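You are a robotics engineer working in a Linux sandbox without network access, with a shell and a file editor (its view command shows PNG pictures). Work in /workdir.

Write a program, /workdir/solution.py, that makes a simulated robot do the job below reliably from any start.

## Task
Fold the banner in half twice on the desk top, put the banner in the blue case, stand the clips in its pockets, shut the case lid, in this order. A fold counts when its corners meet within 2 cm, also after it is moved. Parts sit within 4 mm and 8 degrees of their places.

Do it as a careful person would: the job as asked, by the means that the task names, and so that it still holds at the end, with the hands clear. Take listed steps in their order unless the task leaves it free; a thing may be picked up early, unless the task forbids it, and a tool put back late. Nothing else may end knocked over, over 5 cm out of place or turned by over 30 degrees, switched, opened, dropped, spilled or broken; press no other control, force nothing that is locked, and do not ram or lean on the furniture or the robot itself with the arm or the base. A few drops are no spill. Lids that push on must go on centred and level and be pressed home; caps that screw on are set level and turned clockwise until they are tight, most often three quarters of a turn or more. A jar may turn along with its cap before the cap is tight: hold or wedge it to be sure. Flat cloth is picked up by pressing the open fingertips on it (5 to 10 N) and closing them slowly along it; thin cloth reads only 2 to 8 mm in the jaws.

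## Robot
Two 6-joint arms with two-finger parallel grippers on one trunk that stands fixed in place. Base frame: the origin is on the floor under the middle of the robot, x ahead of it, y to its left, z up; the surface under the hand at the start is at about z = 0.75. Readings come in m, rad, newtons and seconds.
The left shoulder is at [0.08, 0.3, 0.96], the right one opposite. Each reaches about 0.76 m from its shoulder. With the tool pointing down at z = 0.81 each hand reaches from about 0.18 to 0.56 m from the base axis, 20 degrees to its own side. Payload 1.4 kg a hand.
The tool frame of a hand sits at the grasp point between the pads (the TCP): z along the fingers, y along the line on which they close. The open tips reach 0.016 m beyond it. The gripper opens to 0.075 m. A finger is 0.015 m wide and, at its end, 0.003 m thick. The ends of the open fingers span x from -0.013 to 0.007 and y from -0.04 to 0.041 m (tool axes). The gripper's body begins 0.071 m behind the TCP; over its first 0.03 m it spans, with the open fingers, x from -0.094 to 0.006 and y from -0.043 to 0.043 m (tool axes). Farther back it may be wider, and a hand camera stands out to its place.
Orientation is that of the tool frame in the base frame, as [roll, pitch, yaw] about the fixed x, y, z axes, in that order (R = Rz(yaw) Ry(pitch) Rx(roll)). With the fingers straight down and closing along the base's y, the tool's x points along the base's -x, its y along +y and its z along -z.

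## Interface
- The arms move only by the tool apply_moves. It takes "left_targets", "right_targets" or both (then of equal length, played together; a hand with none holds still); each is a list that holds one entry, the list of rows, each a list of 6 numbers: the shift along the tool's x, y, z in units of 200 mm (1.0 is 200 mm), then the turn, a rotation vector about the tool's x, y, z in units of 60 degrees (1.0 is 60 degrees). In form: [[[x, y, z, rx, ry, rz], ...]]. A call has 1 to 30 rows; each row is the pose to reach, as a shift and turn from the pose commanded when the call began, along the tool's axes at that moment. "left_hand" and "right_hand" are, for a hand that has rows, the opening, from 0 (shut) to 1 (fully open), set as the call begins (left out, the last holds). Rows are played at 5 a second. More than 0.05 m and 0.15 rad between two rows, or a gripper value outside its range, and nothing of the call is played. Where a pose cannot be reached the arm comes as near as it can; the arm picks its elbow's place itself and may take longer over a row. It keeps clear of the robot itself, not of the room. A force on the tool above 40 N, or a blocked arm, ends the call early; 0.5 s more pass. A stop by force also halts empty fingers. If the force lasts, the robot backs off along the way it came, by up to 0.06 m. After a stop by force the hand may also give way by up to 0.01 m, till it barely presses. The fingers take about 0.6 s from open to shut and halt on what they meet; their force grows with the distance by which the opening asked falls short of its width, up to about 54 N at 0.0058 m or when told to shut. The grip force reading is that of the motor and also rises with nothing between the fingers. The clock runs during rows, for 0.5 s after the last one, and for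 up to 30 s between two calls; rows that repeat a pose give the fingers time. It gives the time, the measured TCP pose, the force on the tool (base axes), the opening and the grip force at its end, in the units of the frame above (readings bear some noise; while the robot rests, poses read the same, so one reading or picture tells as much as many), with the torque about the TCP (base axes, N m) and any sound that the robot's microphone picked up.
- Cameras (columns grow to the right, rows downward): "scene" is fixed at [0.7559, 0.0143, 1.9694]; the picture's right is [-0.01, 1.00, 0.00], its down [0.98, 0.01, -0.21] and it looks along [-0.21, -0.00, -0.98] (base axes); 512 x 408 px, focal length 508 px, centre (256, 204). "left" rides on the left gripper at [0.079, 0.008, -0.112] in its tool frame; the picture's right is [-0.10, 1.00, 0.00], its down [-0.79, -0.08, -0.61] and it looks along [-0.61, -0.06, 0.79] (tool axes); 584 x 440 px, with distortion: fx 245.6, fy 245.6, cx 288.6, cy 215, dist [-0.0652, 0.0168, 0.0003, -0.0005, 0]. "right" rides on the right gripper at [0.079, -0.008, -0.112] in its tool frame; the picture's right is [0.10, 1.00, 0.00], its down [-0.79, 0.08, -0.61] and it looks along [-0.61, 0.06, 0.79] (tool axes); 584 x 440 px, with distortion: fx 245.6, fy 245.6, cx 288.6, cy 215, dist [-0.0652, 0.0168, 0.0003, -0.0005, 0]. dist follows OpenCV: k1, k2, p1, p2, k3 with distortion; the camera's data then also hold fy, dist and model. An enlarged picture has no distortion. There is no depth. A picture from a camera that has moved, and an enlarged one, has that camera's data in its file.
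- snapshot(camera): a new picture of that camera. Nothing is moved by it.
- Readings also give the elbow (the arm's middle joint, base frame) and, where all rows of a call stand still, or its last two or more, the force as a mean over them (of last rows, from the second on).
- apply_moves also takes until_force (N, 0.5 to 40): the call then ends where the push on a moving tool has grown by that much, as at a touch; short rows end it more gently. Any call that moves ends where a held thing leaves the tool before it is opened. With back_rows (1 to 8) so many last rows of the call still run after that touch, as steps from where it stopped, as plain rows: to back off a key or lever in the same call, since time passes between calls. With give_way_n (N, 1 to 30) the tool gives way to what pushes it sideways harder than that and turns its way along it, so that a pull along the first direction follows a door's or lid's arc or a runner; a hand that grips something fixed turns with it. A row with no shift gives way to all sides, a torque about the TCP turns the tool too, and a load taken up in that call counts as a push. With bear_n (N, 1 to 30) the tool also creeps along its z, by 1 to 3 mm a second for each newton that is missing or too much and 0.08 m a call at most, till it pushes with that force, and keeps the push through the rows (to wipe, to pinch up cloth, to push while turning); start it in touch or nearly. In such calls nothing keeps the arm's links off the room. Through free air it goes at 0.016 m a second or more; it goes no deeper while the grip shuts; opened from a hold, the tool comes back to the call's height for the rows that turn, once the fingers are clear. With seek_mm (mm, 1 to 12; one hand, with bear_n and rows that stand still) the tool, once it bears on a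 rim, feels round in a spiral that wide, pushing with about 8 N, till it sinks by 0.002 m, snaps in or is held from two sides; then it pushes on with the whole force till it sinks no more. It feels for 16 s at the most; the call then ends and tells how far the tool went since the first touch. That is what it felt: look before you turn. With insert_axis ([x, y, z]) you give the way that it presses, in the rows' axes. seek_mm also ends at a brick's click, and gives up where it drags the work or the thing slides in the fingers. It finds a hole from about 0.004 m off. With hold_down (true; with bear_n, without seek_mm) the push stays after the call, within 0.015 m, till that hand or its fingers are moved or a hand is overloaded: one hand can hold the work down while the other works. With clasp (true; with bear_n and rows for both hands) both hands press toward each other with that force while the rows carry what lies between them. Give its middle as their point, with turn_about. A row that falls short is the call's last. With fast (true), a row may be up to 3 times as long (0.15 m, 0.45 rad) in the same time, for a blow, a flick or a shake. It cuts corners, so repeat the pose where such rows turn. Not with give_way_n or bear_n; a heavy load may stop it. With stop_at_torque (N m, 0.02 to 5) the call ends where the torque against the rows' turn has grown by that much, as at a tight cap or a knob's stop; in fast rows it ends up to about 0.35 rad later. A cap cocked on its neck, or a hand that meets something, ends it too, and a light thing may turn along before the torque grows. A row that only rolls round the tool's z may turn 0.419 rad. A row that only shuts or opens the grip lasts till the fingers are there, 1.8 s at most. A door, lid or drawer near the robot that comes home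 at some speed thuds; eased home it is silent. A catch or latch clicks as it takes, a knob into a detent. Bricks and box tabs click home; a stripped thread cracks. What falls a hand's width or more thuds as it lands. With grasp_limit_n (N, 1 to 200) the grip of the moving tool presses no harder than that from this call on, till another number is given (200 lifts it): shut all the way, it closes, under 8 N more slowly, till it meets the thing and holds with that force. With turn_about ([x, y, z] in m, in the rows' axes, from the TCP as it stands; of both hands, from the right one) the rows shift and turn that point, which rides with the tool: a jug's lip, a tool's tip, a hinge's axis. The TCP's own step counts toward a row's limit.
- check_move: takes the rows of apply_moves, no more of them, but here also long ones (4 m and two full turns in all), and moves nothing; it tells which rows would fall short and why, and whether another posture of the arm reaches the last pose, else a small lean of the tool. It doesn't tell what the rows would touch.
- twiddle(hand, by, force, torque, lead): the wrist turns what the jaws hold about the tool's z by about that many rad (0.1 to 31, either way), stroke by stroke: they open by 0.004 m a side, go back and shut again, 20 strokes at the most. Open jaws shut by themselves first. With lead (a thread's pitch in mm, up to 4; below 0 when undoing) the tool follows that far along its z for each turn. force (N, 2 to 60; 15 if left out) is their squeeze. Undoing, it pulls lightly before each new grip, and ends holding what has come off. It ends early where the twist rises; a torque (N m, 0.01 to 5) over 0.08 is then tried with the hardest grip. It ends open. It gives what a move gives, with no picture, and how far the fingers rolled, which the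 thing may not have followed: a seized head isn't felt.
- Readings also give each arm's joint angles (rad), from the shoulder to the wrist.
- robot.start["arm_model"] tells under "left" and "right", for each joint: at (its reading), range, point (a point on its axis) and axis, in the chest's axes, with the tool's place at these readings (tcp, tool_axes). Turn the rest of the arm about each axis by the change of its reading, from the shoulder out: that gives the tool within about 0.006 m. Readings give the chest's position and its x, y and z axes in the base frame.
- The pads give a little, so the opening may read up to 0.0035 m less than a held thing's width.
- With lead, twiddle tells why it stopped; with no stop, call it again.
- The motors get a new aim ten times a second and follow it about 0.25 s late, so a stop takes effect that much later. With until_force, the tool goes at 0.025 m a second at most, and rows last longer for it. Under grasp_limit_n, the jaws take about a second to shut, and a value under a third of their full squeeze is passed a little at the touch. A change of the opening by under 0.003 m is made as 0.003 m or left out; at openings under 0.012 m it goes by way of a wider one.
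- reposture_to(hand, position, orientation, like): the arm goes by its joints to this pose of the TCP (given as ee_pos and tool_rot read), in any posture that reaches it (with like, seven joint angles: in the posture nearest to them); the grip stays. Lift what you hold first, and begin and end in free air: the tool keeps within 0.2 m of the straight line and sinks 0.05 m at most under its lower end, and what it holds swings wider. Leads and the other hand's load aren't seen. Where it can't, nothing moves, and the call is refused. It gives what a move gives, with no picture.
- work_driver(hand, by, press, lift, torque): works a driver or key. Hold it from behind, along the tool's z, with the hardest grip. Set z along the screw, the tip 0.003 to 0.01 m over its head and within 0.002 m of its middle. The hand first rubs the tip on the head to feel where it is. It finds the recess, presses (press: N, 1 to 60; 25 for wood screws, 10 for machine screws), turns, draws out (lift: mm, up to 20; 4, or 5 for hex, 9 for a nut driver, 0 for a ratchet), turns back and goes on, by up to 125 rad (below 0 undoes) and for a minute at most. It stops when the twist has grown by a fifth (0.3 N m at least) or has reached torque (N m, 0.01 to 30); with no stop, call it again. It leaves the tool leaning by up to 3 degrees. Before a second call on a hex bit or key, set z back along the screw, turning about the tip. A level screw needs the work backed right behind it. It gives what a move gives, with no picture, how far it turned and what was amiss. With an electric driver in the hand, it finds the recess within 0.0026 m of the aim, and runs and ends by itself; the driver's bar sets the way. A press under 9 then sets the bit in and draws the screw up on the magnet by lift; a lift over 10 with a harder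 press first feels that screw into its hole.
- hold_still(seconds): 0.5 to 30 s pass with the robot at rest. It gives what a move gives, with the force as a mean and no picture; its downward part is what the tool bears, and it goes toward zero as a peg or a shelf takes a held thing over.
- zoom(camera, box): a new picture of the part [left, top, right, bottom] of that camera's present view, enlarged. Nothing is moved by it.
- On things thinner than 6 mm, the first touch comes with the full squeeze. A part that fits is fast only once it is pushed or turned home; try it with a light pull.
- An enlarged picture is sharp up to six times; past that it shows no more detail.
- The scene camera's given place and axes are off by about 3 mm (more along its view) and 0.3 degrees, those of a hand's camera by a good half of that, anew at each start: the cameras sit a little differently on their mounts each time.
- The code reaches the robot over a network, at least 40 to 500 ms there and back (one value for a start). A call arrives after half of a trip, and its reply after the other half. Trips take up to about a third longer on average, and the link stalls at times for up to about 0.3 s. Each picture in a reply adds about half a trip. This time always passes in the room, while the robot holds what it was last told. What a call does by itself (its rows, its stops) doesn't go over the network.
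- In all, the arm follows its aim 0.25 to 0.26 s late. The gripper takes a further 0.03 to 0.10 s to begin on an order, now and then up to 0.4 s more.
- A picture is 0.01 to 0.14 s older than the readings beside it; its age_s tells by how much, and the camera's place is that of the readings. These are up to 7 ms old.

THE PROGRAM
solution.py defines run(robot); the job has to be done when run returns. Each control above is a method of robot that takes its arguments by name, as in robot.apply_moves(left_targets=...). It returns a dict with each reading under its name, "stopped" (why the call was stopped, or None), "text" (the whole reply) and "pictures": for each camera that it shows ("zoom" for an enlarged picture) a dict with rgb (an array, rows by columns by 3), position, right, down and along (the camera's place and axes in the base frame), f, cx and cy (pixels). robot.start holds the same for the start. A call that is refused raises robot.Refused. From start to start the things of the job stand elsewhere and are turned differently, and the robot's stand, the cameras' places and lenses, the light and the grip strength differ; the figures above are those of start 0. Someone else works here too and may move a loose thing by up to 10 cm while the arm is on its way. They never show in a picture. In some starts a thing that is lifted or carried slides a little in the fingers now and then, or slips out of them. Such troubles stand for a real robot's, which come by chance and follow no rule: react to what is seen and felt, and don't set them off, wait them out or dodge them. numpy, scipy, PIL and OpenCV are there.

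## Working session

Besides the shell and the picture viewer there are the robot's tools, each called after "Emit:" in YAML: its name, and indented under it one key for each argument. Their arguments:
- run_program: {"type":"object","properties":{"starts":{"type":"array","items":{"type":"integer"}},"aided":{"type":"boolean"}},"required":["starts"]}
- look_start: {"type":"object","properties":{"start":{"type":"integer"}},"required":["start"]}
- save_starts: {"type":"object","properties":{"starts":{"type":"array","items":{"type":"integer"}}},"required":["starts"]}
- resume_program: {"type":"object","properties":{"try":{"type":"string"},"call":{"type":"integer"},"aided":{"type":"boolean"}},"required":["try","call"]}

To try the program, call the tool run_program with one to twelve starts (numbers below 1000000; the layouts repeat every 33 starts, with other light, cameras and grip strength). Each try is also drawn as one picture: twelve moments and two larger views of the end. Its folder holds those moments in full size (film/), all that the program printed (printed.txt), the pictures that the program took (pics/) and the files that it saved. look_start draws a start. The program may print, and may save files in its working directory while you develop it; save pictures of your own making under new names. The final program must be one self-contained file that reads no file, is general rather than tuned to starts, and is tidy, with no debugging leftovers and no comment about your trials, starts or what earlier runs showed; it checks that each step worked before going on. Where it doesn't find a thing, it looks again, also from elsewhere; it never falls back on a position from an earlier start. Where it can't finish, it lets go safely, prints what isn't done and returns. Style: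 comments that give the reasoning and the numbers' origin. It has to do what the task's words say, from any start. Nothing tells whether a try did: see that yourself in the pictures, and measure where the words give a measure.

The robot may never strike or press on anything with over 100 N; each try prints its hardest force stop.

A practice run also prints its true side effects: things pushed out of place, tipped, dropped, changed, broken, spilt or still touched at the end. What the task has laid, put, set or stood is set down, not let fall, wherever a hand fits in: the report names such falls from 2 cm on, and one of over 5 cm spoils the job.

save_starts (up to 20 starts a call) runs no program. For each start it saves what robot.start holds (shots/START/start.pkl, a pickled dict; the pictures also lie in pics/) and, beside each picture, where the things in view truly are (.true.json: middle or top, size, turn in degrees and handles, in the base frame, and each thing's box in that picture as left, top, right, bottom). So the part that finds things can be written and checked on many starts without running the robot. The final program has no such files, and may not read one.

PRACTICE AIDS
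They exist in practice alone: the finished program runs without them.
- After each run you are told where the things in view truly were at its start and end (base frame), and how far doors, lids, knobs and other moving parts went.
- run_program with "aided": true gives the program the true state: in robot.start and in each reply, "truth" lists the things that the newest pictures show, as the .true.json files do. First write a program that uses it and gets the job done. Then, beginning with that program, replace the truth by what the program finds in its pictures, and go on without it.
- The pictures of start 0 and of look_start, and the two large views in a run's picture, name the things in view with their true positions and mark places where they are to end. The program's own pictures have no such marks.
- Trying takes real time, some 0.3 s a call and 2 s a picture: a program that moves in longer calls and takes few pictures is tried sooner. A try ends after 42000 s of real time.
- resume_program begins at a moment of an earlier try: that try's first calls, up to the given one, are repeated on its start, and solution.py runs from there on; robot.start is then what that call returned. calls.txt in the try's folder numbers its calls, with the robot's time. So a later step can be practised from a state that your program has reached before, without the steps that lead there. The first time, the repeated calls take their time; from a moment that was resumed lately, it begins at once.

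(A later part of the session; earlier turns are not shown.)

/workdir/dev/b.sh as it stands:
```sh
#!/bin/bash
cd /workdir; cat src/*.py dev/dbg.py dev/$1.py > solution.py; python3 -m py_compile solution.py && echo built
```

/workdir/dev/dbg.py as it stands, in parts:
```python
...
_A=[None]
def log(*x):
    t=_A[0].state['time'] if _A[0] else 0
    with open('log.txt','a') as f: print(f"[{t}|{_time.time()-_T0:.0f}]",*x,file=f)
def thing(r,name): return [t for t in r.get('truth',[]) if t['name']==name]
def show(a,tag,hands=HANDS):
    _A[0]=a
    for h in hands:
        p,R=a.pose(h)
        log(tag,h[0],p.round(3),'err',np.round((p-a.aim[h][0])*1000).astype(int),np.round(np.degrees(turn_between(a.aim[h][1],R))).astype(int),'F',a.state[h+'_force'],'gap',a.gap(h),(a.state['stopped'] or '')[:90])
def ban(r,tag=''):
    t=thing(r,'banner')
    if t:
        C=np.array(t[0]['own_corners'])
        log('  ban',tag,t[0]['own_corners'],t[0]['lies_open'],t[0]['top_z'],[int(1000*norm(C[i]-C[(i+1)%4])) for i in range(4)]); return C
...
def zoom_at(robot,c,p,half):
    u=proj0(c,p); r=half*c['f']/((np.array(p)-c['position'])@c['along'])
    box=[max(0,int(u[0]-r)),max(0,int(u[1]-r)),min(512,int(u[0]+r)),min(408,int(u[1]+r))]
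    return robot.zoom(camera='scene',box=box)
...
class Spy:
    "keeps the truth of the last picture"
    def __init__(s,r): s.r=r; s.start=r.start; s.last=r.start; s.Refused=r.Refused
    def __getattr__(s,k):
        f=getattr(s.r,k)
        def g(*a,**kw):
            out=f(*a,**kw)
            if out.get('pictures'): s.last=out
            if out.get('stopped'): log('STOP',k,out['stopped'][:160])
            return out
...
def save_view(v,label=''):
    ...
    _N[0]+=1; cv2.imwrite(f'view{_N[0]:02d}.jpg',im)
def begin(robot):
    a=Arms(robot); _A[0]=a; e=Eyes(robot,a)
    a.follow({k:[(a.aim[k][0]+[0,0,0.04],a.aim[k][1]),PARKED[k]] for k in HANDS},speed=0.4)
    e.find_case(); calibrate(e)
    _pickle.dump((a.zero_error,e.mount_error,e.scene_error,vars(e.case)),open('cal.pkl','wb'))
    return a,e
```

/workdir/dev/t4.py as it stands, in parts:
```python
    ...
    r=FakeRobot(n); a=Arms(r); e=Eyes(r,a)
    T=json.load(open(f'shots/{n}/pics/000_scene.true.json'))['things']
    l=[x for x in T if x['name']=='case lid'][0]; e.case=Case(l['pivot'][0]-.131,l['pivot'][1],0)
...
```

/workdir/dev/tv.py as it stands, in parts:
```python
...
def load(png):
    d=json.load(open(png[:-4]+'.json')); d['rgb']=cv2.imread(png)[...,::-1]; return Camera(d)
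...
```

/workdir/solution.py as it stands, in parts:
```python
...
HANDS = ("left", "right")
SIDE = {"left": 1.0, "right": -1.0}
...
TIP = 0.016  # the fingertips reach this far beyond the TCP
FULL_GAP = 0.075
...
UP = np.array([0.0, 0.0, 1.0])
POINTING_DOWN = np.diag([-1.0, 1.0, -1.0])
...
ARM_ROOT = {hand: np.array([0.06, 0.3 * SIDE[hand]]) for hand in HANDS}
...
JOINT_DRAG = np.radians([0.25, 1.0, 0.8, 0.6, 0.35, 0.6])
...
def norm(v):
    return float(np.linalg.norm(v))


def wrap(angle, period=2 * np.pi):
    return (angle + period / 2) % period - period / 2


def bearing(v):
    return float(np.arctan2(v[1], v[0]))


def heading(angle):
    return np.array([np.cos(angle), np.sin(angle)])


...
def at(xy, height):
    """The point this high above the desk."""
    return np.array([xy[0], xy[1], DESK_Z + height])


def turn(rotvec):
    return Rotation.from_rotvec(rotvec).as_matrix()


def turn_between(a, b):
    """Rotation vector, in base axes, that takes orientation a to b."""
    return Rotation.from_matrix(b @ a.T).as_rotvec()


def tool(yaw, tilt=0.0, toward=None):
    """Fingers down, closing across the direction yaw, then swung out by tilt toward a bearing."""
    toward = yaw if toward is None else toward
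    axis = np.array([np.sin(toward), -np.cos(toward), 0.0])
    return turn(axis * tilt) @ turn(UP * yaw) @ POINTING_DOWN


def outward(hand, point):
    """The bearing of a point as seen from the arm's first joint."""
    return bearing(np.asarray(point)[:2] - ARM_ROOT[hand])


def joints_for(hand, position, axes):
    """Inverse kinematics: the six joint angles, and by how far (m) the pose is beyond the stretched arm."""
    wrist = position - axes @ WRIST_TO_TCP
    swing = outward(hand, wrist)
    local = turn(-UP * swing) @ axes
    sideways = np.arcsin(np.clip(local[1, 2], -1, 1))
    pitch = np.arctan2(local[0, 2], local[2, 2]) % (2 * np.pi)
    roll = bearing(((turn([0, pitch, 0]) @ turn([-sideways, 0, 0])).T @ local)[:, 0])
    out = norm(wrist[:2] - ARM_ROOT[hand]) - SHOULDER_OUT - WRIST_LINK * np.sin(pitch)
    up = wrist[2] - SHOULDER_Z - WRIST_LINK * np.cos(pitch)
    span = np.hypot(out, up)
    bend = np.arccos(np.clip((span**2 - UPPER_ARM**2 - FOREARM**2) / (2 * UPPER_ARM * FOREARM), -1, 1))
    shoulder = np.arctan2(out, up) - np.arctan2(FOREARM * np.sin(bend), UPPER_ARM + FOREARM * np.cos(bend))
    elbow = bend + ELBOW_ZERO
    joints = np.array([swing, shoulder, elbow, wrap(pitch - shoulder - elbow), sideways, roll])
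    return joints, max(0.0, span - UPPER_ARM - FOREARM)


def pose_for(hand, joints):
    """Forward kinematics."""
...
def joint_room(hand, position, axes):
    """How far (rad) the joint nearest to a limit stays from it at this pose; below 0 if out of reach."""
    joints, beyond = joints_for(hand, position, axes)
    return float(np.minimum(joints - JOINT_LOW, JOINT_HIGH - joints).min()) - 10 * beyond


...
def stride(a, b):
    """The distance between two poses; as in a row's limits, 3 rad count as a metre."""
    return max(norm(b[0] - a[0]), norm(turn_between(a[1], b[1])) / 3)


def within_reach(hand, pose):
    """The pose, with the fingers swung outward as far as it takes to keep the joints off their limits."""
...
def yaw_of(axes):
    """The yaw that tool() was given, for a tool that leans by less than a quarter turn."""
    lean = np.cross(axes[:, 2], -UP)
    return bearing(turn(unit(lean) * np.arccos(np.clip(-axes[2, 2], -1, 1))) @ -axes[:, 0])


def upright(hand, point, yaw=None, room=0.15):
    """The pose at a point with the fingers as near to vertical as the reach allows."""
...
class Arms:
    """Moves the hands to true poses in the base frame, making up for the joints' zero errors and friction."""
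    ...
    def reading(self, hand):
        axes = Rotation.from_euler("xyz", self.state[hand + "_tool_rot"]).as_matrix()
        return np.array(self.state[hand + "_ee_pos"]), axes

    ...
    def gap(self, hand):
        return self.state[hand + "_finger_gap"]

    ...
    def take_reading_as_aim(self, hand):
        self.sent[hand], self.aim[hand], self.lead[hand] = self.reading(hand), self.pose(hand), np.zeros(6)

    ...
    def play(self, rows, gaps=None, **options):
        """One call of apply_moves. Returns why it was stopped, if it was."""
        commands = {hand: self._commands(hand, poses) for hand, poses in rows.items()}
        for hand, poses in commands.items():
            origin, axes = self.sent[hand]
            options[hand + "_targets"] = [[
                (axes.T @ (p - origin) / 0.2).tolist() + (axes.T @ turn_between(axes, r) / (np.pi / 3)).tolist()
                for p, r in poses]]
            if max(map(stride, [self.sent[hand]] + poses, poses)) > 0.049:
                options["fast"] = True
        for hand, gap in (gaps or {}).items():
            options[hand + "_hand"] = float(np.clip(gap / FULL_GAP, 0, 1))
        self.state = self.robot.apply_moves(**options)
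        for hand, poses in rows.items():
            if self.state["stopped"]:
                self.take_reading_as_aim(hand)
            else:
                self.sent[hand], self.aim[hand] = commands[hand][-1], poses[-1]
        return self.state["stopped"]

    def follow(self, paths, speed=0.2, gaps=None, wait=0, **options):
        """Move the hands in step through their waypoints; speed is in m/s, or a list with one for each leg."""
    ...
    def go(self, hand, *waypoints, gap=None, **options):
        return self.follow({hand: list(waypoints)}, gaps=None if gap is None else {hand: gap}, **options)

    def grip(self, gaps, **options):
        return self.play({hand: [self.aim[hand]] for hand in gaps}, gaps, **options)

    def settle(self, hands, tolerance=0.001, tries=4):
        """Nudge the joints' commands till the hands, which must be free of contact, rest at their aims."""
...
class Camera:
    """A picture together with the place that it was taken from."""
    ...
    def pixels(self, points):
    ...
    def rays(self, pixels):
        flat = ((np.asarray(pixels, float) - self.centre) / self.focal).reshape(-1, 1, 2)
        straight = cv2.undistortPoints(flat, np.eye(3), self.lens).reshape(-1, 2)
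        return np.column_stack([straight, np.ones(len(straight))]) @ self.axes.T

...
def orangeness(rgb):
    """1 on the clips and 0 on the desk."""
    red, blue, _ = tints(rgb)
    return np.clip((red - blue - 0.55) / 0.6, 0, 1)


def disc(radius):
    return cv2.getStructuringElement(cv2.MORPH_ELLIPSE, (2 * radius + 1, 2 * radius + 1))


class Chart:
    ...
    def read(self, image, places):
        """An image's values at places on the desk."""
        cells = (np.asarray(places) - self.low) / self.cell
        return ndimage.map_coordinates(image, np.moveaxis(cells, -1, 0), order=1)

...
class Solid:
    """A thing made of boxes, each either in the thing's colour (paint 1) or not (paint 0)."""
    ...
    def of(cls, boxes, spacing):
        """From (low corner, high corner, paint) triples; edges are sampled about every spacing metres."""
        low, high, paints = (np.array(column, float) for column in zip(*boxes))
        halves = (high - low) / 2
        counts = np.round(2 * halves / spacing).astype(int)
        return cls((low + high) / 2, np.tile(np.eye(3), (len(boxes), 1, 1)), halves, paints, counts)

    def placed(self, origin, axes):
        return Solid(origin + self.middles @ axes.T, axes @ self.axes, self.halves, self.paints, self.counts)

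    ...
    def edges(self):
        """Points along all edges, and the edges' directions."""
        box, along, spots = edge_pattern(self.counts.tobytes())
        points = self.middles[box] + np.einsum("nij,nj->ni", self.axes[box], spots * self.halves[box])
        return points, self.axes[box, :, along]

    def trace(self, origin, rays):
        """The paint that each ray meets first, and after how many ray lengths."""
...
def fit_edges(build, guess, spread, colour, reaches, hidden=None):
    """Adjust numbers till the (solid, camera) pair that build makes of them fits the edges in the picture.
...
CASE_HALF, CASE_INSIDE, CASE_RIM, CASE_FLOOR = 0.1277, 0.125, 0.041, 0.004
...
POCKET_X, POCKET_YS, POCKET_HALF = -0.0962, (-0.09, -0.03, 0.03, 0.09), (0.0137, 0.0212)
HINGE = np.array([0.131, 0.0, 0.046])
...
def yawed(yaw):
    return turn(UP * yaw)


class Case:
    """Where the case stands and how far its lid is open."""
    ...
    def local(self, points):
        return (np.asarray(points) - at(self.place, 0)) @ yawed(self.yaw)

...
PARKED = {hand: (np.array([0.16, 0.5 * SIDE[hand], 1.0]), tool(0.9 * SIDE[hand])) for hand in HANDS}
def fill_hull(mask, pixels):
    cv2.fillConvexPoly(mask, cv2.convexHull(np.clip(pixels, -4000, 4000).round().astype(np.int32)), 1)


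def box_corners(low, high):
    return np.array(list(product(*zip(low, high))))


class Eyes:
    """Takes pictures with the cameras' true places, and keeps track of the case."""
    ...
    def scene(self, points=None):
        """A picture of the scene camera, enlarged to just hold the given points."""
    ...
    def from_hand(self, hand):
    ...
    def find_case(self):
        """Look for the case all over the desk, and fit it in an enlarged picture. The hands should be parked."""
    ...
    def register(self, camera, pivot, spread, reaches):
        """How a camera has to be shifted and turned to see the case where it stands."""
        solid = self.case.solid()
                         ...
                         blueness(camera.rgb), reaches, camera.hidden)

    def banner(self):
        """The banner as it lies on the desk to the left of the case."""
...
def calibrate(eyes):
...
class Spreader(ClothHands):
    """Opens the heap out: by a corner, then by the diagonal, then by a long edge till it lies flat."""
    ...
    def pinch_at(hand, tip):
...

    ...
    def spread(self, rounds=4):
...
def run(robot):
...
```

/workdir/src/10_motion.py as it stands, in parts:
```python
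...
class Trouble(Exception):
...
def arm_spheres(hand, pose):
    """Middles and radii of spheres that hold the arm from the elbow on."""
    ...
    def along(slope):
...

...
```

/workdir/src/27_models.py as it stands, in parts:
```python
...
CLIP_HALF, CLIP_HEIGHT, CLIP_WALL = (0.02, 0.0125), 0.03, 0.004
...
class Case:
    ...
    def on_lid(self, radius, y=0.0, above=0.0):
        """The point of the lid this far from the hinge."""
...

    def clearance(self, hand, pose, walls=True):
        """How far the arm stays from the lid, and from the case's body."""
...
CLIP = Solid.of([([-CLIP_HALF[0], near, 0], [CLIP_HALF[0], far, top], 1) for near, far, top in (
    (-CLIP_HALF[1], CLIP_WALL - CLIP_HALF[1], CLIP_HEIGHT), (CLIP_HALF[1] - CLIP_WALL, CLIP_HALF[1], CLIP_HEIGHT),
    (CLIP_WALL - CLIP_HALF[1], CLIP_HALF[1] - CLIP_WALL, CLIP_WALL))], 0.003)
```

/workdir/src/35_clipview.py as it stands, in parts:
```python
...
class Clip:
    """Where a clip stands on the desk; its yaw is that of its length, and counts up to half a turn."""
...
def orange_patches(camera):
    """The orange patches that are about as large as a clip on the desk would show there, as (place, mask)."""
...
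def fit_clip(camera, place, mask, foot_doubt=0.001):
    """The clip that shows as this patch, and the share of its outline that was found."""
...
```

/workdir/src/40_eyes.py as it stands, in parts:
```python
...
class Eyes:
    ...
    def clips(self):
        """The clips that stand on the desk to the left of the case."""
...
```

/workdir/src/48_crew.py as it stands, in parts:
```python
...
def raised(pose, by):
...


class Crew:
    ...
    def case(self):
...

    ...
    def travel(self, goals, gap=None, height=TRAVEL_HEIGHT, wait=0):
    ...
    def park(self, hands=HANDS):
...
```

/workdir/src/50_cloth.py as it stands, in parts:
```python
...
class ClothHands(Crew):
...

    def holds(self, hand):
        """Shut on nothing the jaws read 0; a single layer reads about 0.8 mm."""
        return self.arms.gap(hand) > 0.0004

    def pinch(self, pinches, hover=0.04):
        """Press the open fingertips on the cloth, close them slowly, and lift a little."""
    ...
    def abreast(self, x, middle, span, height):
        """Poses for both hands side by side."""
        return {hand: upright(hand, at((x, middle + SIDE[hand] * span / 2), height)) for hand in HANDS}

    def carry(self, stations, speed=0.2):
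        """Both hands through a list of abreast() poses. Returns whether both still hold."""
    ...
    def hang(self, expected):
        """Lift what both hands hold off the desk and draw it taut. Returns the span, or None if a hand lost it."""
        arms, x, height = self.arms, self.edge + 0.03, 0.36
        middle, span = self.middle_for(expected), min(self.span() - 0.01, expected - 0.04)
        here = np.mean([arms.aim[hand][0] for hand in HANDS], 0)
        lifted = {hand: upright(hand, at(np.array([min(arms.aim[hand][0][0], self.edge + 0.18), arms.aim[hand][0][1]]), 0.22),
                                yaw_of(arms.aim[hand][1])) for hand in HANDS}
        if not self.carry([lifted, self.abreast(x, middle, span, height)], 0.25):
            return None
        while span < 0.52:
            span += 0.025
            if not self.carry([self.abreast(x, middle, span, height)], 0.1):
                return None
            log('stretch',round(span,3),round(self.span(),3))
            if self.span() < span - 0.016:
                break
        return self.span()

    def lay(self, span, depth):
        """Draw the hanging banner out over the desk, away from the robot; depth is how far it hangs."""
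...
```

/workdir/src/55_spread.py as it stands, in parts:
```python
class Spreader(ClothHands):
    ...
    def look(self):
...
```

```bash
cd /workdir; cat > src/70_clips.py <<'E'
# ---------------------------------------------------------------------------------------------
# The clips
# ---------------------------------------------------------------------------------------------

CLIP_GRIP_HEIGHT = 0.016  # of the fingertips over the clip's foot: they stay above the pockets' frame
CLIP_HOVER = 0.045  # from here the hand camera sees all of the clip past the fingers


class Hold:
    """A way for a hand to hold a clip, and its cost: infinite where it cannot be done."""

    def __init__(self, hand, clip, room, exact=False):
        """room tells how free a pose is. An exact hold is upright and across the clip, as the pockets need it."""
        self.hand, self.clip, self.cost = hand, clip, np.inf
        out = outward(hand, clip.place)
        quarters, offs, tilts = ((0, 2), [0], [0]) if exact else (range(4), (0, -0.25, 0.25, -0.5, 0.5), np.arange(0, 0.91, 0.1))
        for quarter, off, tilt in product(quarters, offs, tilts):
            yaw = out + wrap(clip.yaw + quarter * np.pi / 2 + off - out)
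            cost = 1.2 * (quarter % 2) + 4 * abs(off) + 2 * tilt + 0.3 * abs(yaw - out)
            if cost < self.cost and abs(yaw - out) < 1.85:
                width = 2 * (CLIP_HALF[0] * abs(np.sin(yaw - clip.yaw)) + CLIP_HALF[1] * abs(np.cos(yaw - clip.yaw)))
                trial = copy(self)
                trial.yaw, trial.tilt, trial.opening, trial.twist = yaw, tilt, width + 0.018, quarter * np.pi / 2
                pose = trial.pose(clip.place, yaw)
                if joint_room(hand, *pose) > 0.05:
                    trial.cost = cost + 200 * max(0.0, 0.008 - room(pose, trial.opening))
                    if trial.cost < self.cost:
                        vars(self).update(vars(trial))

    def pose(self, place, yaw, rise=0.0):
        """The hand's pose when the held clip stands at a place. Tilted fingers reach a little past its middle."""
        axes = tool(yaw, self.tilt)
        height = CLIP_GRIP_HEIGHT - 0.004 * (self.tilt > 0)
        tips = at(place + (0.003 * (self.tilt == 0) * -1 + 0.006 * self.tilt) * heading(yaw), height + rise)
        return tips - TIP * axes[:, 2], axes


class ClipHands(Crew):
    """Picks clips up, moves them about the desk and stands them in the pockets."""

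    def __init__(self, arms, eyes):
        super().__init__(arms, eyes)
        self.obstacles = np.zeros((0, 2))  # outline points of what else lies on the desk

    def room(self, hand):
        def measure(pose, opening):
            point, axes = pose
            fingers = np.array([point + axes @ [x, side * (opening / 2 + 0.006), 0] for side in (-1, 1) for x in (-0.008, 0.003)])
            gaps = np.linalg.norm(fingers[:, None, :2] - self.obstacles, axis=-1) - 0.007
            return min(gaps.min(initial=1), self.case.clearance(hand, pose))
        return measure

    def sight(self, hand, place):
        """The clip nearest to a place as the hand's camera shows it, or None."""
        camera = self.eyes.from_hand(hand)
        patches = [patch for patch in orange_patches(camera) if norm(patch[0] - place) < 0.15]
        if not patches:
            return None
        clip, found = fit_clip(camera, *min(patches, key=lambda patch: norm(patch[0] - place)), foot_doubt=0.005)
        log('sight', hand[0], ((clip.place - place) * 1000).round(), round(np.degrees(clip.yaw)), 'foot', round(clip.foot * 1000, 1), round(found, 2))
        return clip if found > 0.6 else None

    def pick(self, hand, clip, exact=False):
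        """Returns the hold, or None if the clip wasn't got."""
        arms = self.arms
        for _ in range(3):
            hold = Hold(hand, clip, self.room(hand), exact)
            if hold.cost == np.inf:
                return None
            hover = hold.pose(clip.place, hold.yaw, CLIP_HOVER)
            self.travel({hand: within_reach(hand, hover)}, hold.opening, wait=1)
            seen = self.sight(hand, clip.place)
            if seen is None:
                return None
            turned, moved, clip = wrap(seen.yaw - clip.yaw, np.pi), norm(seen.place - clip.place), seen
            if moved < 0.02 and abs(turned) < 0.25:
                break
        else:
            return None
        hold.yaw += turned
        hold.clip = clip
        arms.go(hand, hold.pose(clip.place, hold.yaw, clip.foot + 0.025), speed=0.1, wait=1)
        shift = (arms.aim[hand][0] - arms.pose(hand)[0])[:2]
        arms.go(hand, hold.pose(clip.place + shift, hold.yaw, clip.foot), speed=0.06)
        log('pick', hand[0], clip.place.round(3), 'yaw', round(np.degrees(hold.yaw)), 'tilt', round(hold.tilt, 1), 'twist', round(hold.twist, 1), 'off', ((arms.pose(hand)[0] - hold.pose(clip.place, hold.yaw, clip.foot)[0]) * 1000).round(1))
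        arms.grip({hand: 0.0}, grasp_limit_n=30)
        hold.high = arms.pose(hand)[0][2] - hold.pose(clip.place, hold.yaw, clip.foot)[0][2]
        log('gap', arms.gap(hand))
        if 0.019 < arms.gap(hand) < 0.05:
            return hold
        arms.grip({hand: hold.opening})
        return None

    def put(self, hold, place, yaw):
        """Stand the held clip on the desk, with the hand at the given yaw. Returns whether it came along."""
        arms, hand = self.arms, hold.hand
        self.travel({hand: within_reach(hand, hold.pose(place, yaw, 0.02))}, height=0.09)
        if arms.gap(hand) < 0.015:
            return False
        arms.go(hand, hold.pose(place, yaw, hold.high - 0.003), speed=0.05)
        log('put', hand[0], place.round(3), 'off', ((arms.pose(hand)[0] - hold.pose(place, yaw, hold.high)[0]) * 1000).round(1), arms.state[hand + '_force'])
        arms.grip({hand: hold.opening})
        arms.go(hand, within_reach(hand, hold.pose(place, yaw, 0.04)), speed=0.12)
        return True

    def hand_over(self, hold):
        """Stand the clip that the left hand holds where the right can take it upright."""
        best, least = None, np.inf
        spots = product(np.arange(0.05, 0.3, 0.02), np.arange(0.21, 0.6, 0.02))
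        for place in (np.array([self.edge + x, self.case.place[1] + y]) for x, y in spots):
            cost = max(norm(place - ARM_ROOT["right"]) - 0.42, 0) * 20 + norm(place - ARM_ROOT["left"])
            if cost < least and np.linalg.norm(self.obstacles - place, axis=1).min(initial=1) > 0.07:
                # Its length is to point toward the right arm, as far as the left hand's yaw allows.
                out = outward("left", place)
                yaw = out + np.clip(wrap(outward("right", place) + hold.twist - out, np.pi), -1.3 + hold.tilt, 1.3 - hold.tilt)
                if joint_room("left", *hold.pose(place, yaw)) > 0.12:
                    best, least = (place, yaw), cost
        return Clip(*best[0], best[1] - hold.twist) if self.put(hold, *best) else None

    def held_clip(self, camera, guess):
        """Where the clip's foot sits in the right hand, as a shift and a turn from the grip's middle; and the fit."""
        point, axes = self.arms.pose("right")

        def build(v):
            return CLIP.placed(point + axes @ v[:3], axes @ turn(v[3:]) @ POINTING_DOWN), camera

        numbers, _, found = fit_edges(build, guess, [0.004, 0.002, 0.004, 0.02, 0.1, 0.02], orangeness(camera.rgb), (10, 5, 3), camera.hidden)
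        return numbers, found

    def aim_at_pocket(self, pocket, yaw, seat):
        """Look with the right hand. Returns the clip's seat in it and the pose that stands the clip in the pocket."""
        arms, eyes = self.arms, self.eyes
        camera, (point, axes) = eyes.from_hand("right"), arms.pose("right")
        seat, held = self.held_clip(camera, seat)
        mask = camera.hidden.astype(np.uint8)
        solid = CLIP.placed(point + axes @ seat[:3], axes @ turn(seat[3:]) @ POINTING_DOWN)
        fill_hull(mask, camera.pixels(solid.edges()[0]))
        camera.hidden = cv2.dilate(mask | (orangeness(camera.rgb) > 0.5), disc(3)) > 0
        change, _, found = eyes.register(camera, point, [0.006] * 3 + [0.02] * 3, (14, 8, 4, 3))
        # The hand truly is elsewhere by that change, so to the hand the pocket seems off the other way.
        back = turn(-change[3:])
        foot = point + back @ (self.case.point([POCKET_X, pocket, CASE_FLOOR]) - point - change[:3])
        goal = back @ tool(yaw) @ turn(-seat[3:])
        log('aim seat', (seat[:3] * 1000).round(1), np.degrees(seat[3:]).round(1), round(held, 2), 'case', (change[:3] * 1000).round(1), np.degrees(change[3:]).round(1), round(found, 2),
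            'off', ((point + axes @ seat[:3] - foot) * 1000).round(1), np.degrees(turn_between(goal, axes)).round(1))
        return seat, (foot - goal @ seat[:3], goal)

    def insert(self, pocket):
        arms = self.arms
        place = self.case.point([POCKET_X, pocket, 0])
        out = outward("right", place)
        yaw = out + wrap(self.case.yaw + np.pi / 2 - out, np.pi)
        seat = np.array([-0.003, 0, TIP + CLIP_GRIP_HEIGHT, 0, 0, 0])
        self.travel({"right": (at(place, seat[2] + 0.055), tool(yaw))}, height=0.11, wait=1)
        for rise in (0.025, 0.014):
            seat, goal = self.aim_at_pocket(pocket, yaw, seat)
            arms.go("right", raised(goal, rise), speed=0.06, wait=1)
            arms.settle(["right"])
        seat, goal = self.aim_at_pocket(pocket, yaw, seat)
        arms.go("right", raised(goal, 0.011), speed=0.03)
        arms.settle(["right"])
        arms.go("right", raised(goal, -0.005), speed=0.03, wait=1)
        seat, goal = self.aim_at_pocket(pocket, yaw, seat)
        high = arms.pose("right")[0][2] - goal[0][2]
        log('high', round(high * 1000, 1), arms.state['right_force'])
        if high > 0.004:
            stopped = arms.play({"right": [arms.aim["right"]] * 3}, bear_n=8, seek_mm=5)
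            log('seek', arms.state['text'][-400:].replace('\n', ' '))
            arms.take_reading_as_aim("right")
            seat, goal = self.aim_at_pocket(pocket, yaw, seat)
        arms.grip({"right": 0.031})
        arms.go("right", raised(arms.aim["right"], 0.06), speed=0.1)
E
cat > src/80_lid.py <<'E'
# ---------------------------------------------------------------------------------------------
# The lid
# ---------------------------------------------------------------------------------------------

TAB_GRIP = 0.27  # from the hinge to the middle of the tab


class LidHand(Crew):
    """Takes the tab by its sides, so that it can pivot between the pads, and eases the lid down."""

    def on_tab(self, angle, back=0.0):
        """The right hand's pose with the ends of its pads on the tab, drawn back along the fingers by so much."""
        tab = Case(*self.case.place, self.case.yaw, angle).on_lid(TAB_GRIP)
        for tilt in np.arange(0.7 * min(angle, 1.0), 1.5, 0.02):
            axes = tool(self.case.yaw, tilt)
            pose = tab - (0.007 + back) * axes[:, 2], axes
            if joint_room("right", tab - 0.007 * axes[:, 2], axes) > 0.12:
                break
        return pose

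    def lower(self):
        arms = self.arms
        self.travel({"right": self.on_tab(self.case.lid, 0.07)}, FULL_GAP, wait=1)
        self.eyes.from_hand("right")
        arms.go("right", self.on_tab(self.case.lid), speed=0.08, wait=1)
        arms.settle(["right"], 0.002, 2)
        self.eyes.from_hand("right")
        arms.grip({"right": 0.0}, grasp_limit_n=12)
        show(arms, 'tab', ['right'])
        for part in np.array_split(np.linspace(self.case.lid, 0.06, 19)[1:], 3):
            arms.go("right", *[self.on_tab(angle) for angle in part], speed=0.13)
            show(arms, 'arc', ['right'])
            self.eyes.from_hand("right"); log([(t['name'], t.get('now'), t.get('centre')) for t in self.eyes.robot.last.get('truth', []) if 'case' in t['name']])
        arms.grip({"right": FULL_GAP})
        arms.go("right", raised(arms.aim["right"], 0.05), speed=0.12)

    def press(self):
        arms = self.arms
        spot, axes = self.case.point([-CASE_HALF + 0.015, 0, HINGE[2] + 0.002 + TIP]), tool(self.case.yaw)
        arms.go("right", (spot + UP * 0.035, axes), gap=0.0, speed=0.1, wait=2, grasp_limit_n=200)
        for depth in np.arange(-0.01, 0.08, 0.01):
            stopped = arms.go("right", (spot - UP * depth, axes), speed=0.03)
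            log('lid press', round(depth, 3), ((arms.pose("right")[0] - spot) * 1000).round(1), arms.state['right_force'], arms.state['text'][-150:].replace('\n', ' ') if 'ound' in arms.state['text'] else '', [k for k in arms.state if 'sound' in k])
            if stopped or 'click' in arms.state['text']:
                break
        arms.go("right", (spot + UP * 0.05, axes), speed=0.1)
E
python3 - <<'P'
s=open('dev/dbg.py').read()
s=s.replace("s.Refused=r.Refused\n","s.Refused=r.Refused; s.n=0\n")
s=s.replace("            out=f(*a,**kw)\n","            out=f(*a,**kw); s.n+=1\n")
s=s[:s.index("def begin(robot)")]+'''CK={}
def checkpoint(tag,a,e,extra=None):
    A={k:v for k,v in vars(a).items() if k!='robot'}; A['state']={k:v for k,v in a.state.items() if k not in('pictures','truth')}
    E={k:v for k,v in vars(e).items() if k not in('robot','arms','overview','case','first_case')}
    ov=dict(vars(e.overview)); ov['rgb']=e.overview.rgb.shape
    _pickle.dump(dict(n=a.robot.n,A=A,E=E,ov=ov,case=vars(e.case),first=vars(e.first_case),extra=extra,t=a.robot.t),open(f'ck_{tag}.pkl','wb'))
    log('checkpoint',tag,a.robot.n)
def restore(robot):
    import base64
    cks=[_pickle.loads(base64.b64decode(v)) for v in CK.values()]
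    c=min(cks,key=lambda c:abs(c['t']-robot.start['time'])); log('restored',c['n'],c['t'],robot.start['time'])
    def mk(cls,d): o=cls.__new__(cls); vars(o).update(d); return o
    a=mk(Arms,c['A']); a.robot=robot; e=mk(Eyes,c['E']); e.robot,e.arms=robot,a
    e.overview=mk(Camera,c['ov']); e.overview.rgb=np.zeros(c['ov']['rgb'],np.uint8); e.case=mk(Case,c['case']); e.first_case=mk(Case,c['first'])
    robot.n=c['n']; _A[0]=a; robot.extra=c['extra']
    return a,e
def begin(robot):
    if CK and robot.start.get('time',1)>0: return restore(robot)
    a=Arms(robot); _A[0]=a; e=Eyes(robot,a)
    a.follow({k:[(a.aim[k][0]+[0,0,0.04],a.aim[k][1]),PARKED[k]] for k in HANDS},speed=0.4)
    e.find_case(); calibrate(e); checkpoint('cal',a,e)
    return a,e
def start_no():
    import os,re
    return os.getcwd()
def which(robot):
    "layout number from the truth"
    b=thing(robot.start,'banner')[0]['own_corners'][0]
    return min(LAYOUTS,key=lambda k:norm(np.array(LAYOUTS[k])-b))
def tclips(robot): log('  true',[(t['centre'],t['yaw'],t['tilt']) for t in robot.last.get('truth',[]) if 'clip' in t['name'] or t['name']=='blue case'])
'''
s=s.replace("            if out.get('pictures'): s.last=out\n","            s.t=out.get('time',getattr(s,'t',0))\n            if out.get('pictures'): s.last=out\n")
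import json
L={n:[t for t in json.load(open(f'shots/{n}/pics/000_scene.true.json'))['things'] if t['name']=='banner'][0]['own_corners'][0] for n in range(33)}
s+="LAYOUTS="+repr(L)+"\n"
open('dev/dbg.py','w').write(s)
s=open('src/50_cloth.py').read()
s=s.replace('''        return {hand: upright(hand, at((x, middle + SIDE[hand] * span / 2), height)) for hand in HANDS}''','''        return {hand: upright(hand, at((x, middle + SIDE[hand] * span / 2), height), self.yaws[hand]) for hand in HANDS}''')
s=s.replace('''    def holds(self, hand):''','''    yaws = {"left": None, "right": None}

    def holds(self, hand):''')
s=s.replace('''        here = np.mean([arms.aim[hand][0] for hand in HANDS], 0)\n''','')
open('src/50_cloth.py','w').write(s)
P
cat > dev/r.sh <<'E'
#!/bin/bash
# r.sh eN ckfile... : build with embedded checkpoints
cd /workdir; E=$1; shift; cat src/*.py dev/dbg.py dev/$E.py > solution.py
python3 - "$@" <<'P'
import sys,base64,pickle
with open('solution.py','a') as f:
    for p in sys.argv[1:]:
        b=open(p,'rb').read(); c=pickle.loads(b); print(p,'call',c['n'],'t',c['t'])
        f.write(f"CK[{p!r}]={base64.b64encode(b)!r}\n")
P
python3 -m py_compile solution.py && echo built
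E
chmod +x dev/r.sh
cat > dev/e9.py <<'E'
def fold1(robot,a,e,s,tips,opening=0.04):
    pinches=[s.pinch_at(h,t,opening/2) for h,t in zip(HANDS,tips)]
    for p in pinches: p.opening=opening
    if not s.pinch(pinches): return
    ang=bearing(tips[0].place-tips[1].place)-np.pi/2
    s.yaws={p.hand:yaw_of(p.axes)-ang for p in pinches}
    def corners():
        e.banner_view=e.banner(); save_view(e.banner_view); C=ban(robot.last)
        for h in HANDS:
            p=a.pose(h)[0]; log(h,p.round(3),'corner off',((min(C,key=lambda c:norm(c-p))-p)*1000).round(),a.gap(h))
        return C
    corners()
    span=s.hang(0.35)
    if span is None: return
    s.lay(span,0.265); C=corners(); checkpoint('laid',a,e,(s.yaws,span))
    for h in HANDS: e.from_hand(h)
    near=sorted(sorted(C,key=lambda c:c[0])[:2],key=lambda c:-c[1])
    ins=opening/2*0.707+0.01
    start={h:a.aim[h][0] for h in HANDS}
    end={h:at((c[0]+ins,start[h][1]+ (near[0][1]+near[1][1])/2-(start['left'][1]+start['right'][1])/2),0.022) for h,c in zip(HANDS,near)}
    def st(u): return {h:upright(h,start[h]+(end[h]-start[h])*(1-np.cos(u))/2+UP*0.085*np.sin(u),s.yaws[h]) for h in HANDS}
    s.carry([st(u) for u in np.radians([25,50,75,100,125,150])],0.12); corners()
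    for h in HANDS: e.from_hand(h)
    s.carry([st(u) for u in np.radians([165,180])],0.06); corners()
    for h in HANDS: e.from_hand(h)
    a.grip(dict.fromkeys(HANDS,opening),grasp_limit_n=30); corners()
    for h in HANDS: e.from_hand(h)
    s.look(); checkpoint('fold1',a,e)
def main(robot):
    n=which(robot); log(start_no(),n)
    a,e=begin(robot)
    if n in (2,7,13,15,17,27):
        s=Spreader(a,e); tips=s.spread(4)
        if tips: checkpoint('edge',a,e); fold1(robot,a,e,s,tips)
    elif n in (4,24):
        l=LidHand(a,e)
        zoom_at(robot,robot.start['pictures']['scene'],e.case.on_lid(0.27),0.06)
        l.lower(); l.press(); l.park(); zoom_at(robot,robot.start['pictures']['scene'],e.case.point([-.13,0,.046]),0.07); e.scene(); log(thing(robot.last,'case lid'))
    else:
        c=ClipHands(a,e); out=e.banner().line[::5]
        for pocket in POCKET_YS:
            c.park(); clips=e.clips(); tclips(robot)
            clips.sort(key=lambda k:norm(k.place-ARM_ROOT['left']))
            k=clips[0]; c.obstacles=np.vstack([out]+[o.corners()[:,:2] for o in clips[1:]])
            h=c.pick('left',k)
            if not h: continue
            k=c.hand_over(h); c.park(['left'])
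            h=k and c.pick('right',k,True)
            if not h: continue
            c.insert(pocket)
        c.park(); e.scene(e.case.point(box_corners([-0.15,-0.15,0],[0.0,0.15,0.05]))); tclips(robot)
        l=LidHand(a,e); checkpoint('clips',a,e); l.lower(); l.press(); l.park(); e.scene(); tclips(robot)
E
dev/b.sh e9
```

```text
built
```

```bash
cd /workdir; cat > dev/mock.py <<'E'
"""kinematic mock: python3 dev/mock.py START  (runs solution.py)"""
import sys,os,pickle,json,time
os.makedirs('/tmp/mock',exist_ok=True)
exec(open('/workdir/solution.py').read())
np.set_printoptions(precision=3,suppress=True,linewidth=200)
class Mock:
    class Refused(Exception): pass
    def __init__(s,n,clipsonly=False):
        s.start=pickle.load(open(f'/workdir/shots/{n}/start.pkl','rb'))
        T=json.load(open(f'/workdir/shots/{n}/pics/000_scene.true.json'))['things']; s.start['truth']=T
        l=[x for x in T if x['name']=='case lid'][0]; s.case=Case(l['pivot'][0]-.131,l['pivot'][1],0)
        s.clips=[[np.array([*x['centre'][:2],.75]),yawed(np.radians(x['yaw']))] for x in T if 'clip' in x['name']]
        s.cmd={h:(np.array(s.start[h+'_ee_pos']),Rotation.from_euler('xyz',s.start[h+'_tool_rot']).as_matrix()) for h in HANDS}
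        s.q={h:joints_for(h,*s.cmd[h])[0] for h in HANDS}; s.gap={h:.075 for h in HANDS}; s.held={}; s.t=0
        s.cam={}
        for h in HANDS:
            p=s.start['pictures'][h]; o,R=s.cmd[h]; s.cam[h]=(R.T@(np.array(p['position'])-o),[R.T@np.array(p[k]) for k in('right','down','along')])
        s.o=s.case.place+[-.175,0]; s.stage=0; s.minclear=1
        s.polys=[[(.12,.47),(.18,.48),(.25,.53),(.33,.5),(.33,.38),(.2,.4),(.17,.45)],[(.12,.24),(.17,.3),(.15,.5),(.07,.5),(.06,.32)],
                 [(.26,.2),(.26,.68),(.03,.53),(.08,.44),(.03,.36)],[(.04,.19),(.3,.22),(.3,.56),(.04,.59)],[(.04,.19),(.34,.19),(.34,.59),(.04,.59)],[(.04,.19),(.19,.19),(.19,.59),(.04,.59)],[(.04,.19),(.19,.19),(.19,.39),(.04,.39)],[(.13,-.1),(.28,-.1),(.28,.1),(.13,.1)]]
    def poly(s): return np.array(s.polys[min(s.stage,len(s.polys)-1)])+s.o
    def state(s):
        r=dict(time=round(s.t,1),stopped=None,text='',pictures={})
        for h in HANDS:
            p,R=pose_for(h,s.q[h]); r.update({h+'_ee_pos':p.tolist(),h+'_tool_rot':Rotation.from_matrix(R).as_euler('xyz').tolist(),h+'_finger_gap':s.gap[h],h+'_force':[0,0,0],h+'_elbow':arm_spheres(h,(p,R))[0][0].tolist()})
        return r
    def hold_still(s,seconds): s.t+=seconds; return s.state()
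    def apply_moves(s,**k):
        n=0
        for h in HANDS:
            p,R=pose_for(h,s.q[h])
            if h+'_hand' in k:
                assert h+'_targets' in k
                g=k[h+'_hand']*.075
                if g==0 and s.gap[h]>0.001 and h not in s.held:
                    near=[c for c in s.clips if norm(c[0]+[0,0,.025]-p)<.03]
                    if near: c=near[0]; s.held[h]=(c,R.T@(c[0]-p),R.T@c[1]); s.gap[h]=.024
                    elif p[2]<.79: s.held[h]='cloth'; s.gap[h]=.002; s.stage+= s.stage==0
                    elif norm(p-s.case.on_lid(.27))<.02: s.held[h]='lid'; s.gap[h]=.048
                    else: s.gap[h]=0
                elif g>0:
                    if s.held.pop(h,None)=='cloth' and 'cloth' not in s.held.values(): s.stage+=1+(s.stage==3)
                    s.gap[h]=g
            if h+'_targets' in k:
                rows=np.array(k[h+'_targets'][0]); assert 1<=len(rows)<=30 and n in(0,len(rows)); n=len(rows); o,A=s.cmd[h]; last=(o,A)
                for r in rows:
                    pose=(o+A@r[:3]*.2,A@turn(r[3:]*np.pi/3))
                    if stride(last,pose)>(.15 if k.get('fast') else .05): raise s.Refused('row too long')
                    last=pose; q=joints_for(h,*pose)[0]; s.q[h]=np.clip(s.q[h],q-JOINT_DRAG/.8,q+JOINT_DRAG/.8); now=pose_for(h,s.q[h])
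                    if s.held.get(h)=='lid': v=s.case.local(now[0])-HINGE; s.case.lid=np.arctan2(v[2],-v[0])
                    c=s.case.clearance(h,now,False)
                    if c<0.01 and s.held.get(h)!='lid' and s.case.lid>1: log('MOCK near lid',h,round(c,3),now[0].round(3))
                    low=arm_spheres(h,now); z=(low[0][:,2]-low[1])[[5,6,7,8,9,14,15]].min()
                    if z<.757: log('MOCK low',h,round(z,3))
                s.cmd[h]=last
                if isinstance(s.held.get(h),tuple): c,dp,dR=s.held[h]; p,R=pose_for(h,s.q[h]); c[0],c[1]=p+R@dp,R@dR
        a,b=(arm_spheres(h,pose_for(h,s.q[h])) for h in HANDS); d=(np.linalg.norm(a[0][:,None]-b[0],axis=-1)-a[1][:,None]-b[1]).min()
        if d<0.01: log('MOCK arms near',round(d,3))
        s.t+=.2*n+.7; return s.state()
    def render(s,pic,shape):
        pic=dict(pic,rgb=np.zeros(shape+(3,),np.uint8)); c=Camera(pic)
        px=np.stack(np.meshgrid(np.arange(shape[1]),np.arange(shape[0])),-1).reshape(-1,2); rays=c.rays(px)
        rgb=np.tile([150.,135,110],(len(px),1)); depth=np.full(len(px),np.inf)
        parts=[(s.case.solid(),[(150,150,160),(50,95,190)])]+[(CLIP.placed(*k),[0,(210,110,45)]) for k in s.clips]
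        parts.append((Solid.of([([-.28,-.025,-.002],[-.258,.025,.002],1)],.01).placed(s.case.point(HINGE),turn([0,s.case.lid,0])),[0,(210,110,45)]))
        for so,col in parts:
            P=c.pixels(so.edges()[0]); m=((px>P.min(0)-9)&(px<P.max(0)+9)).all(1); i=np.flatnonzero(m)
            if len(i)==0: continue
            pa,d=so.trace(c.position,rays[i]); hit=d<depth[i]
            for v in (0,1): rgb[i[hit&(pa==v)]]=col[v]
            depth[i[hit]]=d[hit]
        m=np.zeros(shape,np.uint8); P=s.poly(); P=np.vstack([np.linspace(a,b,9) for a,b in zip(P,np.roll(P,-1,0))]); cv2.fillPoly(m,[(c.pixels([at(p,.003) for p in P])*8).round().astype(np.int32)],1,shift=3)
        rgb[(m.ravel()>0)&((depth==np.inf)|(s.stage>=7))]=(85,50,140)
        pic['rgb']=cv2.GaussianBlur(rgb.reshape(shape+(3,)),(0,0),.7).astype(np.uint8); return pic
    def reply(s,k,pic):
        s.t+=.2; P=s.poly()
        return dict(time=round(s.t,1),pictures={k:pic},stopped=None,text='',truth=[dict(name='banner',own_corners=[at(p,0).round(3).tolist() for p in P[:4]],lies_open=0,top_z=0)]+[dict(name='clip',centre=c[0].round(4).tolist(),yaw=round(np.degrees(bearing(c[1][:,0]))),tilt=0) for c in s.clips])
    def snapshot(s,camera):
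        pic=dict(s.start['pictures'][camera])
        if camera!='scene':
            p,R=pose_for(camera,s.q[camera]); o,ax=s.cam[camera]; pic.update(position=p+R@o,right=R@ax[0],down=R@ax[1],along=R@ax[2])
        return s.reply(camera,s.render(pic,pic['rgb'].shape[:2]))
    def zoom(s,camera,box):
        p=dict(s.start['pictures']['scene']); k=min(512/(box[2]-box[0]),408/(box[3]-box[1]))
        p['f']*=k; p['cx']=(p['cx']-box[0])*k; p['cy']=(p['cy']-box[1])*k
        if 'fy' in p: p['fy']*=k
        return s.reply('zoom',s.render(p,(int(k*(box[3]-box[1])),int(k*(box[2]-box[0])))))
n=int(sys.argv[1]); os.makedirs(f'/tmp/mock/{n}',exist_ok=True); os.chdir(f'/tmp/mock/{n}'); os.system('rm -f log.txt view*')
run(Mock(n)); print(open('log.txt').read() if os.path.exists('log.txt') else '')
E
(time python3 dev/mock.py 13) 2>&1 | cut -c1-200 | tail -70 & (python3 dev/mock.py 4 2>&1 | cut -c1-200 | tail -32 > /tmp/m4.txt) ; wait; cat /tmp/m4.txt
```

```text
[50.4|9] stretch 0.425 0.425
[51.3|9] stretch 0.45 0.449
[52.2|9] stretch 0.475 0.474
[53.1|9] stretch 0.5 0.499
[54.0|9] stretch 0.525 0.524
[62.7|9]   ban  [[0.52, 0.085, 0.75], [0.52, 0.565, 0.75], [0.29, 0.415, 0.75], [0.34, 0.325, 0.75]] 0 0 [479, 274, 102, 300]
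[62.7|9] view 0.072
[62.7|9] apex [0.29  0.245] 0.23 -0.08 False False 2.08
[62.7|9] apex [0.288 0.416] 0.23 0.09 False False 2.09
[69.8|10] press l [0.313 0.411] yaw 77 cost 0.2 off [  0.   0. -15.] [0, 0, 0]
[69.8|10] press r [0.51  0.106] yaw 28 cost 1.3 off [  0.   0. -14.] [0, 0, 0]
[71.6|10] shut l off [  0.   0. -15.] [ 0. -0. -0.] [0, 0, 0] 0.002
[71.6|10] shut r off [  0.   0. -14.] [ 0. -0. -0.] [0, 0, 0] 0.002
[72.7|10] up [0.002, 0.002]
[76.7|10] stretch 0.335 0.334
[77.6|10] stretch 0.36 0.358
[78.5|10] stretch 0.385 0.383
[79.4|10] stretch 0.41 0.408
[80.3|10] stretch 0.435 0.433
[81.2|10] stretch 0.46 0.458
[82.1|10] stretch 0.485 0.483
[83.0|10] stretch 0.51 0.508
[83.9|10] stretch 0.535 0.533
[92.6|10]   ban  [[0.3, 0.075, 0.75], [0.56, 0.105, 0.75], [0.56, 0.445, 0.75], [0.3, 0.475, 0.75]] 0 0 [261, 340, 261, 399]
[92.6|10] view 0.098
[92.6|10] edge [0.3   0.476] [0.3   0.075] 0.402 400 -0.61
[92.6|10] checkpoint edge 63
[99.3|10] press l [0.313 0.461] yaw 42 cost 0.0 off [  0.   0. -15.] [0, 0, 0]
[99.3|10] press r [0.313 0.089] yaw 138 cost 0.3 off [  0.   0. -14.] [0, 0, 0]
[101.1|10] shut l off [  0.   0. -15.] [ 0. -0. -0.] [0, 0, 0] 0.002
[101.1|10] shut r off [  0.   0. -14.] [ 0. -0. -0.] [0, 0, 0] 0.002
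[102.2|10] up [0.002, 0.002]
[102.2|10]   ban  [[0.3, 0.075, 0.75], [0.56, 0.105, 0.75], [0.56, 0.445, 0.75], [0.3, 0.475, 0.75]] 0 0 [261, 340, 261, 399]
[102.2|10] left [0.312 0.46  0.794] corner off [-12.  15. -44.] 0.002
[102.2|10] right [0.313 0.088 0.793] corner off [-13. -13. -43.] 0.002
[105.8|10] stretch 0.335 0.333
[106.7|10] stretch 0.36 0.358
[107.6|10] stretch 0.385 0.383
[108.5|10] stretch 0.41 0.408
[109.4|10] stretch 0.435 0.433
[110.3|10] stretch 0.46 0.458
[111.2|10] stretch 0.485 0.483
[112.1|10] stretch 0.51 0.508
[113.0|11] stretch 0.535 0.533
[113.0|11] MOCK near lid right 0.006 [0.538 0.101 0.803]
[113.0|11] MOCK near lid right -0.01 [0.553 0.1   0.786]
[113.0|11] MOCK near lid right -0.016 [0.559 0.1   0.781]
[116.9|11]   ban  [[0.3, 0.075, 0.75], [0.56, 0.105, 0.75], [0.56, 0.445, 0.75], [0.3, 0.475, 0.75]] 0 0 [261, 340, 261, 399]
[116.9|11] left [0.559 0.63  0.781] corner off [   1. -185.  -31.] 0.002
[116.9|11] right [0.559 0.099 0.781] corner off [  1.   6. -31.] 0.002
[116.9|11] checkpoint laid 82
[116.9|13] MOCK near lid right -0.009 [0.554 0.096 0.794]
[116.9|13] MOCK near lid right -0.001 [0.549 0.094 0.812]
[121.2|13]   ban  [[0.3, 0.075, 0.75], [0.56, 0.105, 0.75], [0.56, 0.445, 0.75], [0.3, 0.475, 0.75]] 0 0 [261, 340, 261, 399]
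[121.2|13] left [0.34  0.545 0.814] corner off [-40. -70. -64.] 0.002
[121.2|13] right [0.341 0.016 0.814] corner off [-41.  59. -64.] 0.002
[123.5|14]   ban  [[0.3, 0.075, 0.75], [0.56, 0.105, 0.75], [0.56, 0.445, 0.75], [0.3, 0.475, 0.75]] 0 0 [261, 340, 261, 399]
[123.5|14] left [0.326 0.54  0.774] corner off [-26. -65. -24.] 0.002
[123.5|14] right [0.326 0.011 0.774] corner off [-26.  64. -24.] 0.002
[125.0|15]   ban  [[0.3, 0.075, 0.75], [0.45, 0.075, 0.75], [0.45, 0.475, 0.75], [0.3, 0.475, 0.75]] 0 0 [150, 399, 150, 399]
[125.0|15] left [0.326 0.54  0.774] corner off [-26. -65. -24.] 0.04
[125.0|15] right [0.326 0.011 0.774] corner off [-26.  64. -24.] 0.04
[129.5|16]   ban  [[0.3, 0.075, 0.75], [0.45, 0.075, 0.75], [0.45, 0.475, 0.75], [0.3, 0.475, 0.75]] 0 0 [150, 399, 150, 399]
[129.5|16] view 0.061
[129.5|16] checkpoint fold1 98


real	0m16.501s
user	0m17.287s
sys	0m0.425s
[0|0] /tmp/mock/4 4
[1.9|2] case [ 0.485 -0.465  0.   ] 0.99 [np.float64(0.87), np.float64(0.4), np.float64(0.35), np.float64(0.12), np.float64(0.12), np.float64(0.0)]
[1.9|4] cal scene [-0.1  0.   0.1] [-0. -0. -0.] 0.99
[4.4|5] cal right [ 0.2 -0.1  0.1] [ 0.    0.03 -0.  ] 1.0
[6.7|6] cal right [ 0.  -0.   0.1] [-0.   -0.04  0.  ] 1.0
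[10.0|6] cal right [ 0.4  0.  -0.2] [-0.04  0.01 -0.08] 0.99
[15.4|7] cal left [ 0.  -0.2  0. ] [-0.02  0.01 -0.01] 1.0
[17.3|7] cal left [-0.1 -0.1  0.1] [0.03 0.01 0.02] 0.99
[19.2|8] cal left [-1.9 -0.6  0.9] [ 0.14 -0.03  0.24] 0.95
[22.3|8] checkpoint cal 18
[24.8|9] MOCK near lid right 0.0 [ 0.667 -0.465  1.069]
[24.8|9] MOCK near lid right -0.012 [ 0.68  -0.465  1.062]
[24.8|9] MOCK near lid right -0.012 [ 0.68  -0.465  1.062]
[28.0|10] tab r [ 0.679 -0.466  1.062] err [0 0 2] [0 0 0] F [0, 0, 0] gap 0.048 
[31.1|10] arc r [ 0.525 -0.465  1.056] err [ 0  0 -1] [0 0 0] F [0, 0, 0] gap 0.048 
[31.1|12] []
[34.4|12] arc r [ 0.4   -0.465  0.966] err [2 0 0] [0 0 0] F [0, 0, 0] gap 0.048 
[34.4|12] []
[37.7|12] arc r [ 0.345 -0.465  0.82 ] err [-1  0  1] [0 0 0] F [0, 0, 0] gap 0.048 
[37.7|13] []
[43.3|13] lid press -0.01 [ 1.  -0.7 12.2] [0, 0, 0]  []
[44.4|13] lid press 0.0 [ 1.1 -0.8  2.2] [0, 0, 0]  []
[45.5|13] lid press 0.01 [ 1.1 -0.8 -7.8] [0, 0, 0]  []
[46.6|13] lid press 0.02 [  1.2  -0.8 -17.9] [0, 0, 0]  []
[47.7|13] lid press 0.03 [  1.3  -0.8 -27.9] [0, 0, 0]  []
[48.8|13] lid press 0.04 [  1.3  -0.9 -37.9] [0, 0, 0]  []
[49.9|13] lid press 0.05 [  1.4  -0.9 -47.9] [0, 0, 0]  []
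[51.0|13] lid press 0.06 [  1.4  -0.9 -57.9] [0, 0, 0]  []
[52.1|13] lid press 0.07 [  1.5  -1.  -67.9] [0, 0, 0]  []
[56.1|14] []
```

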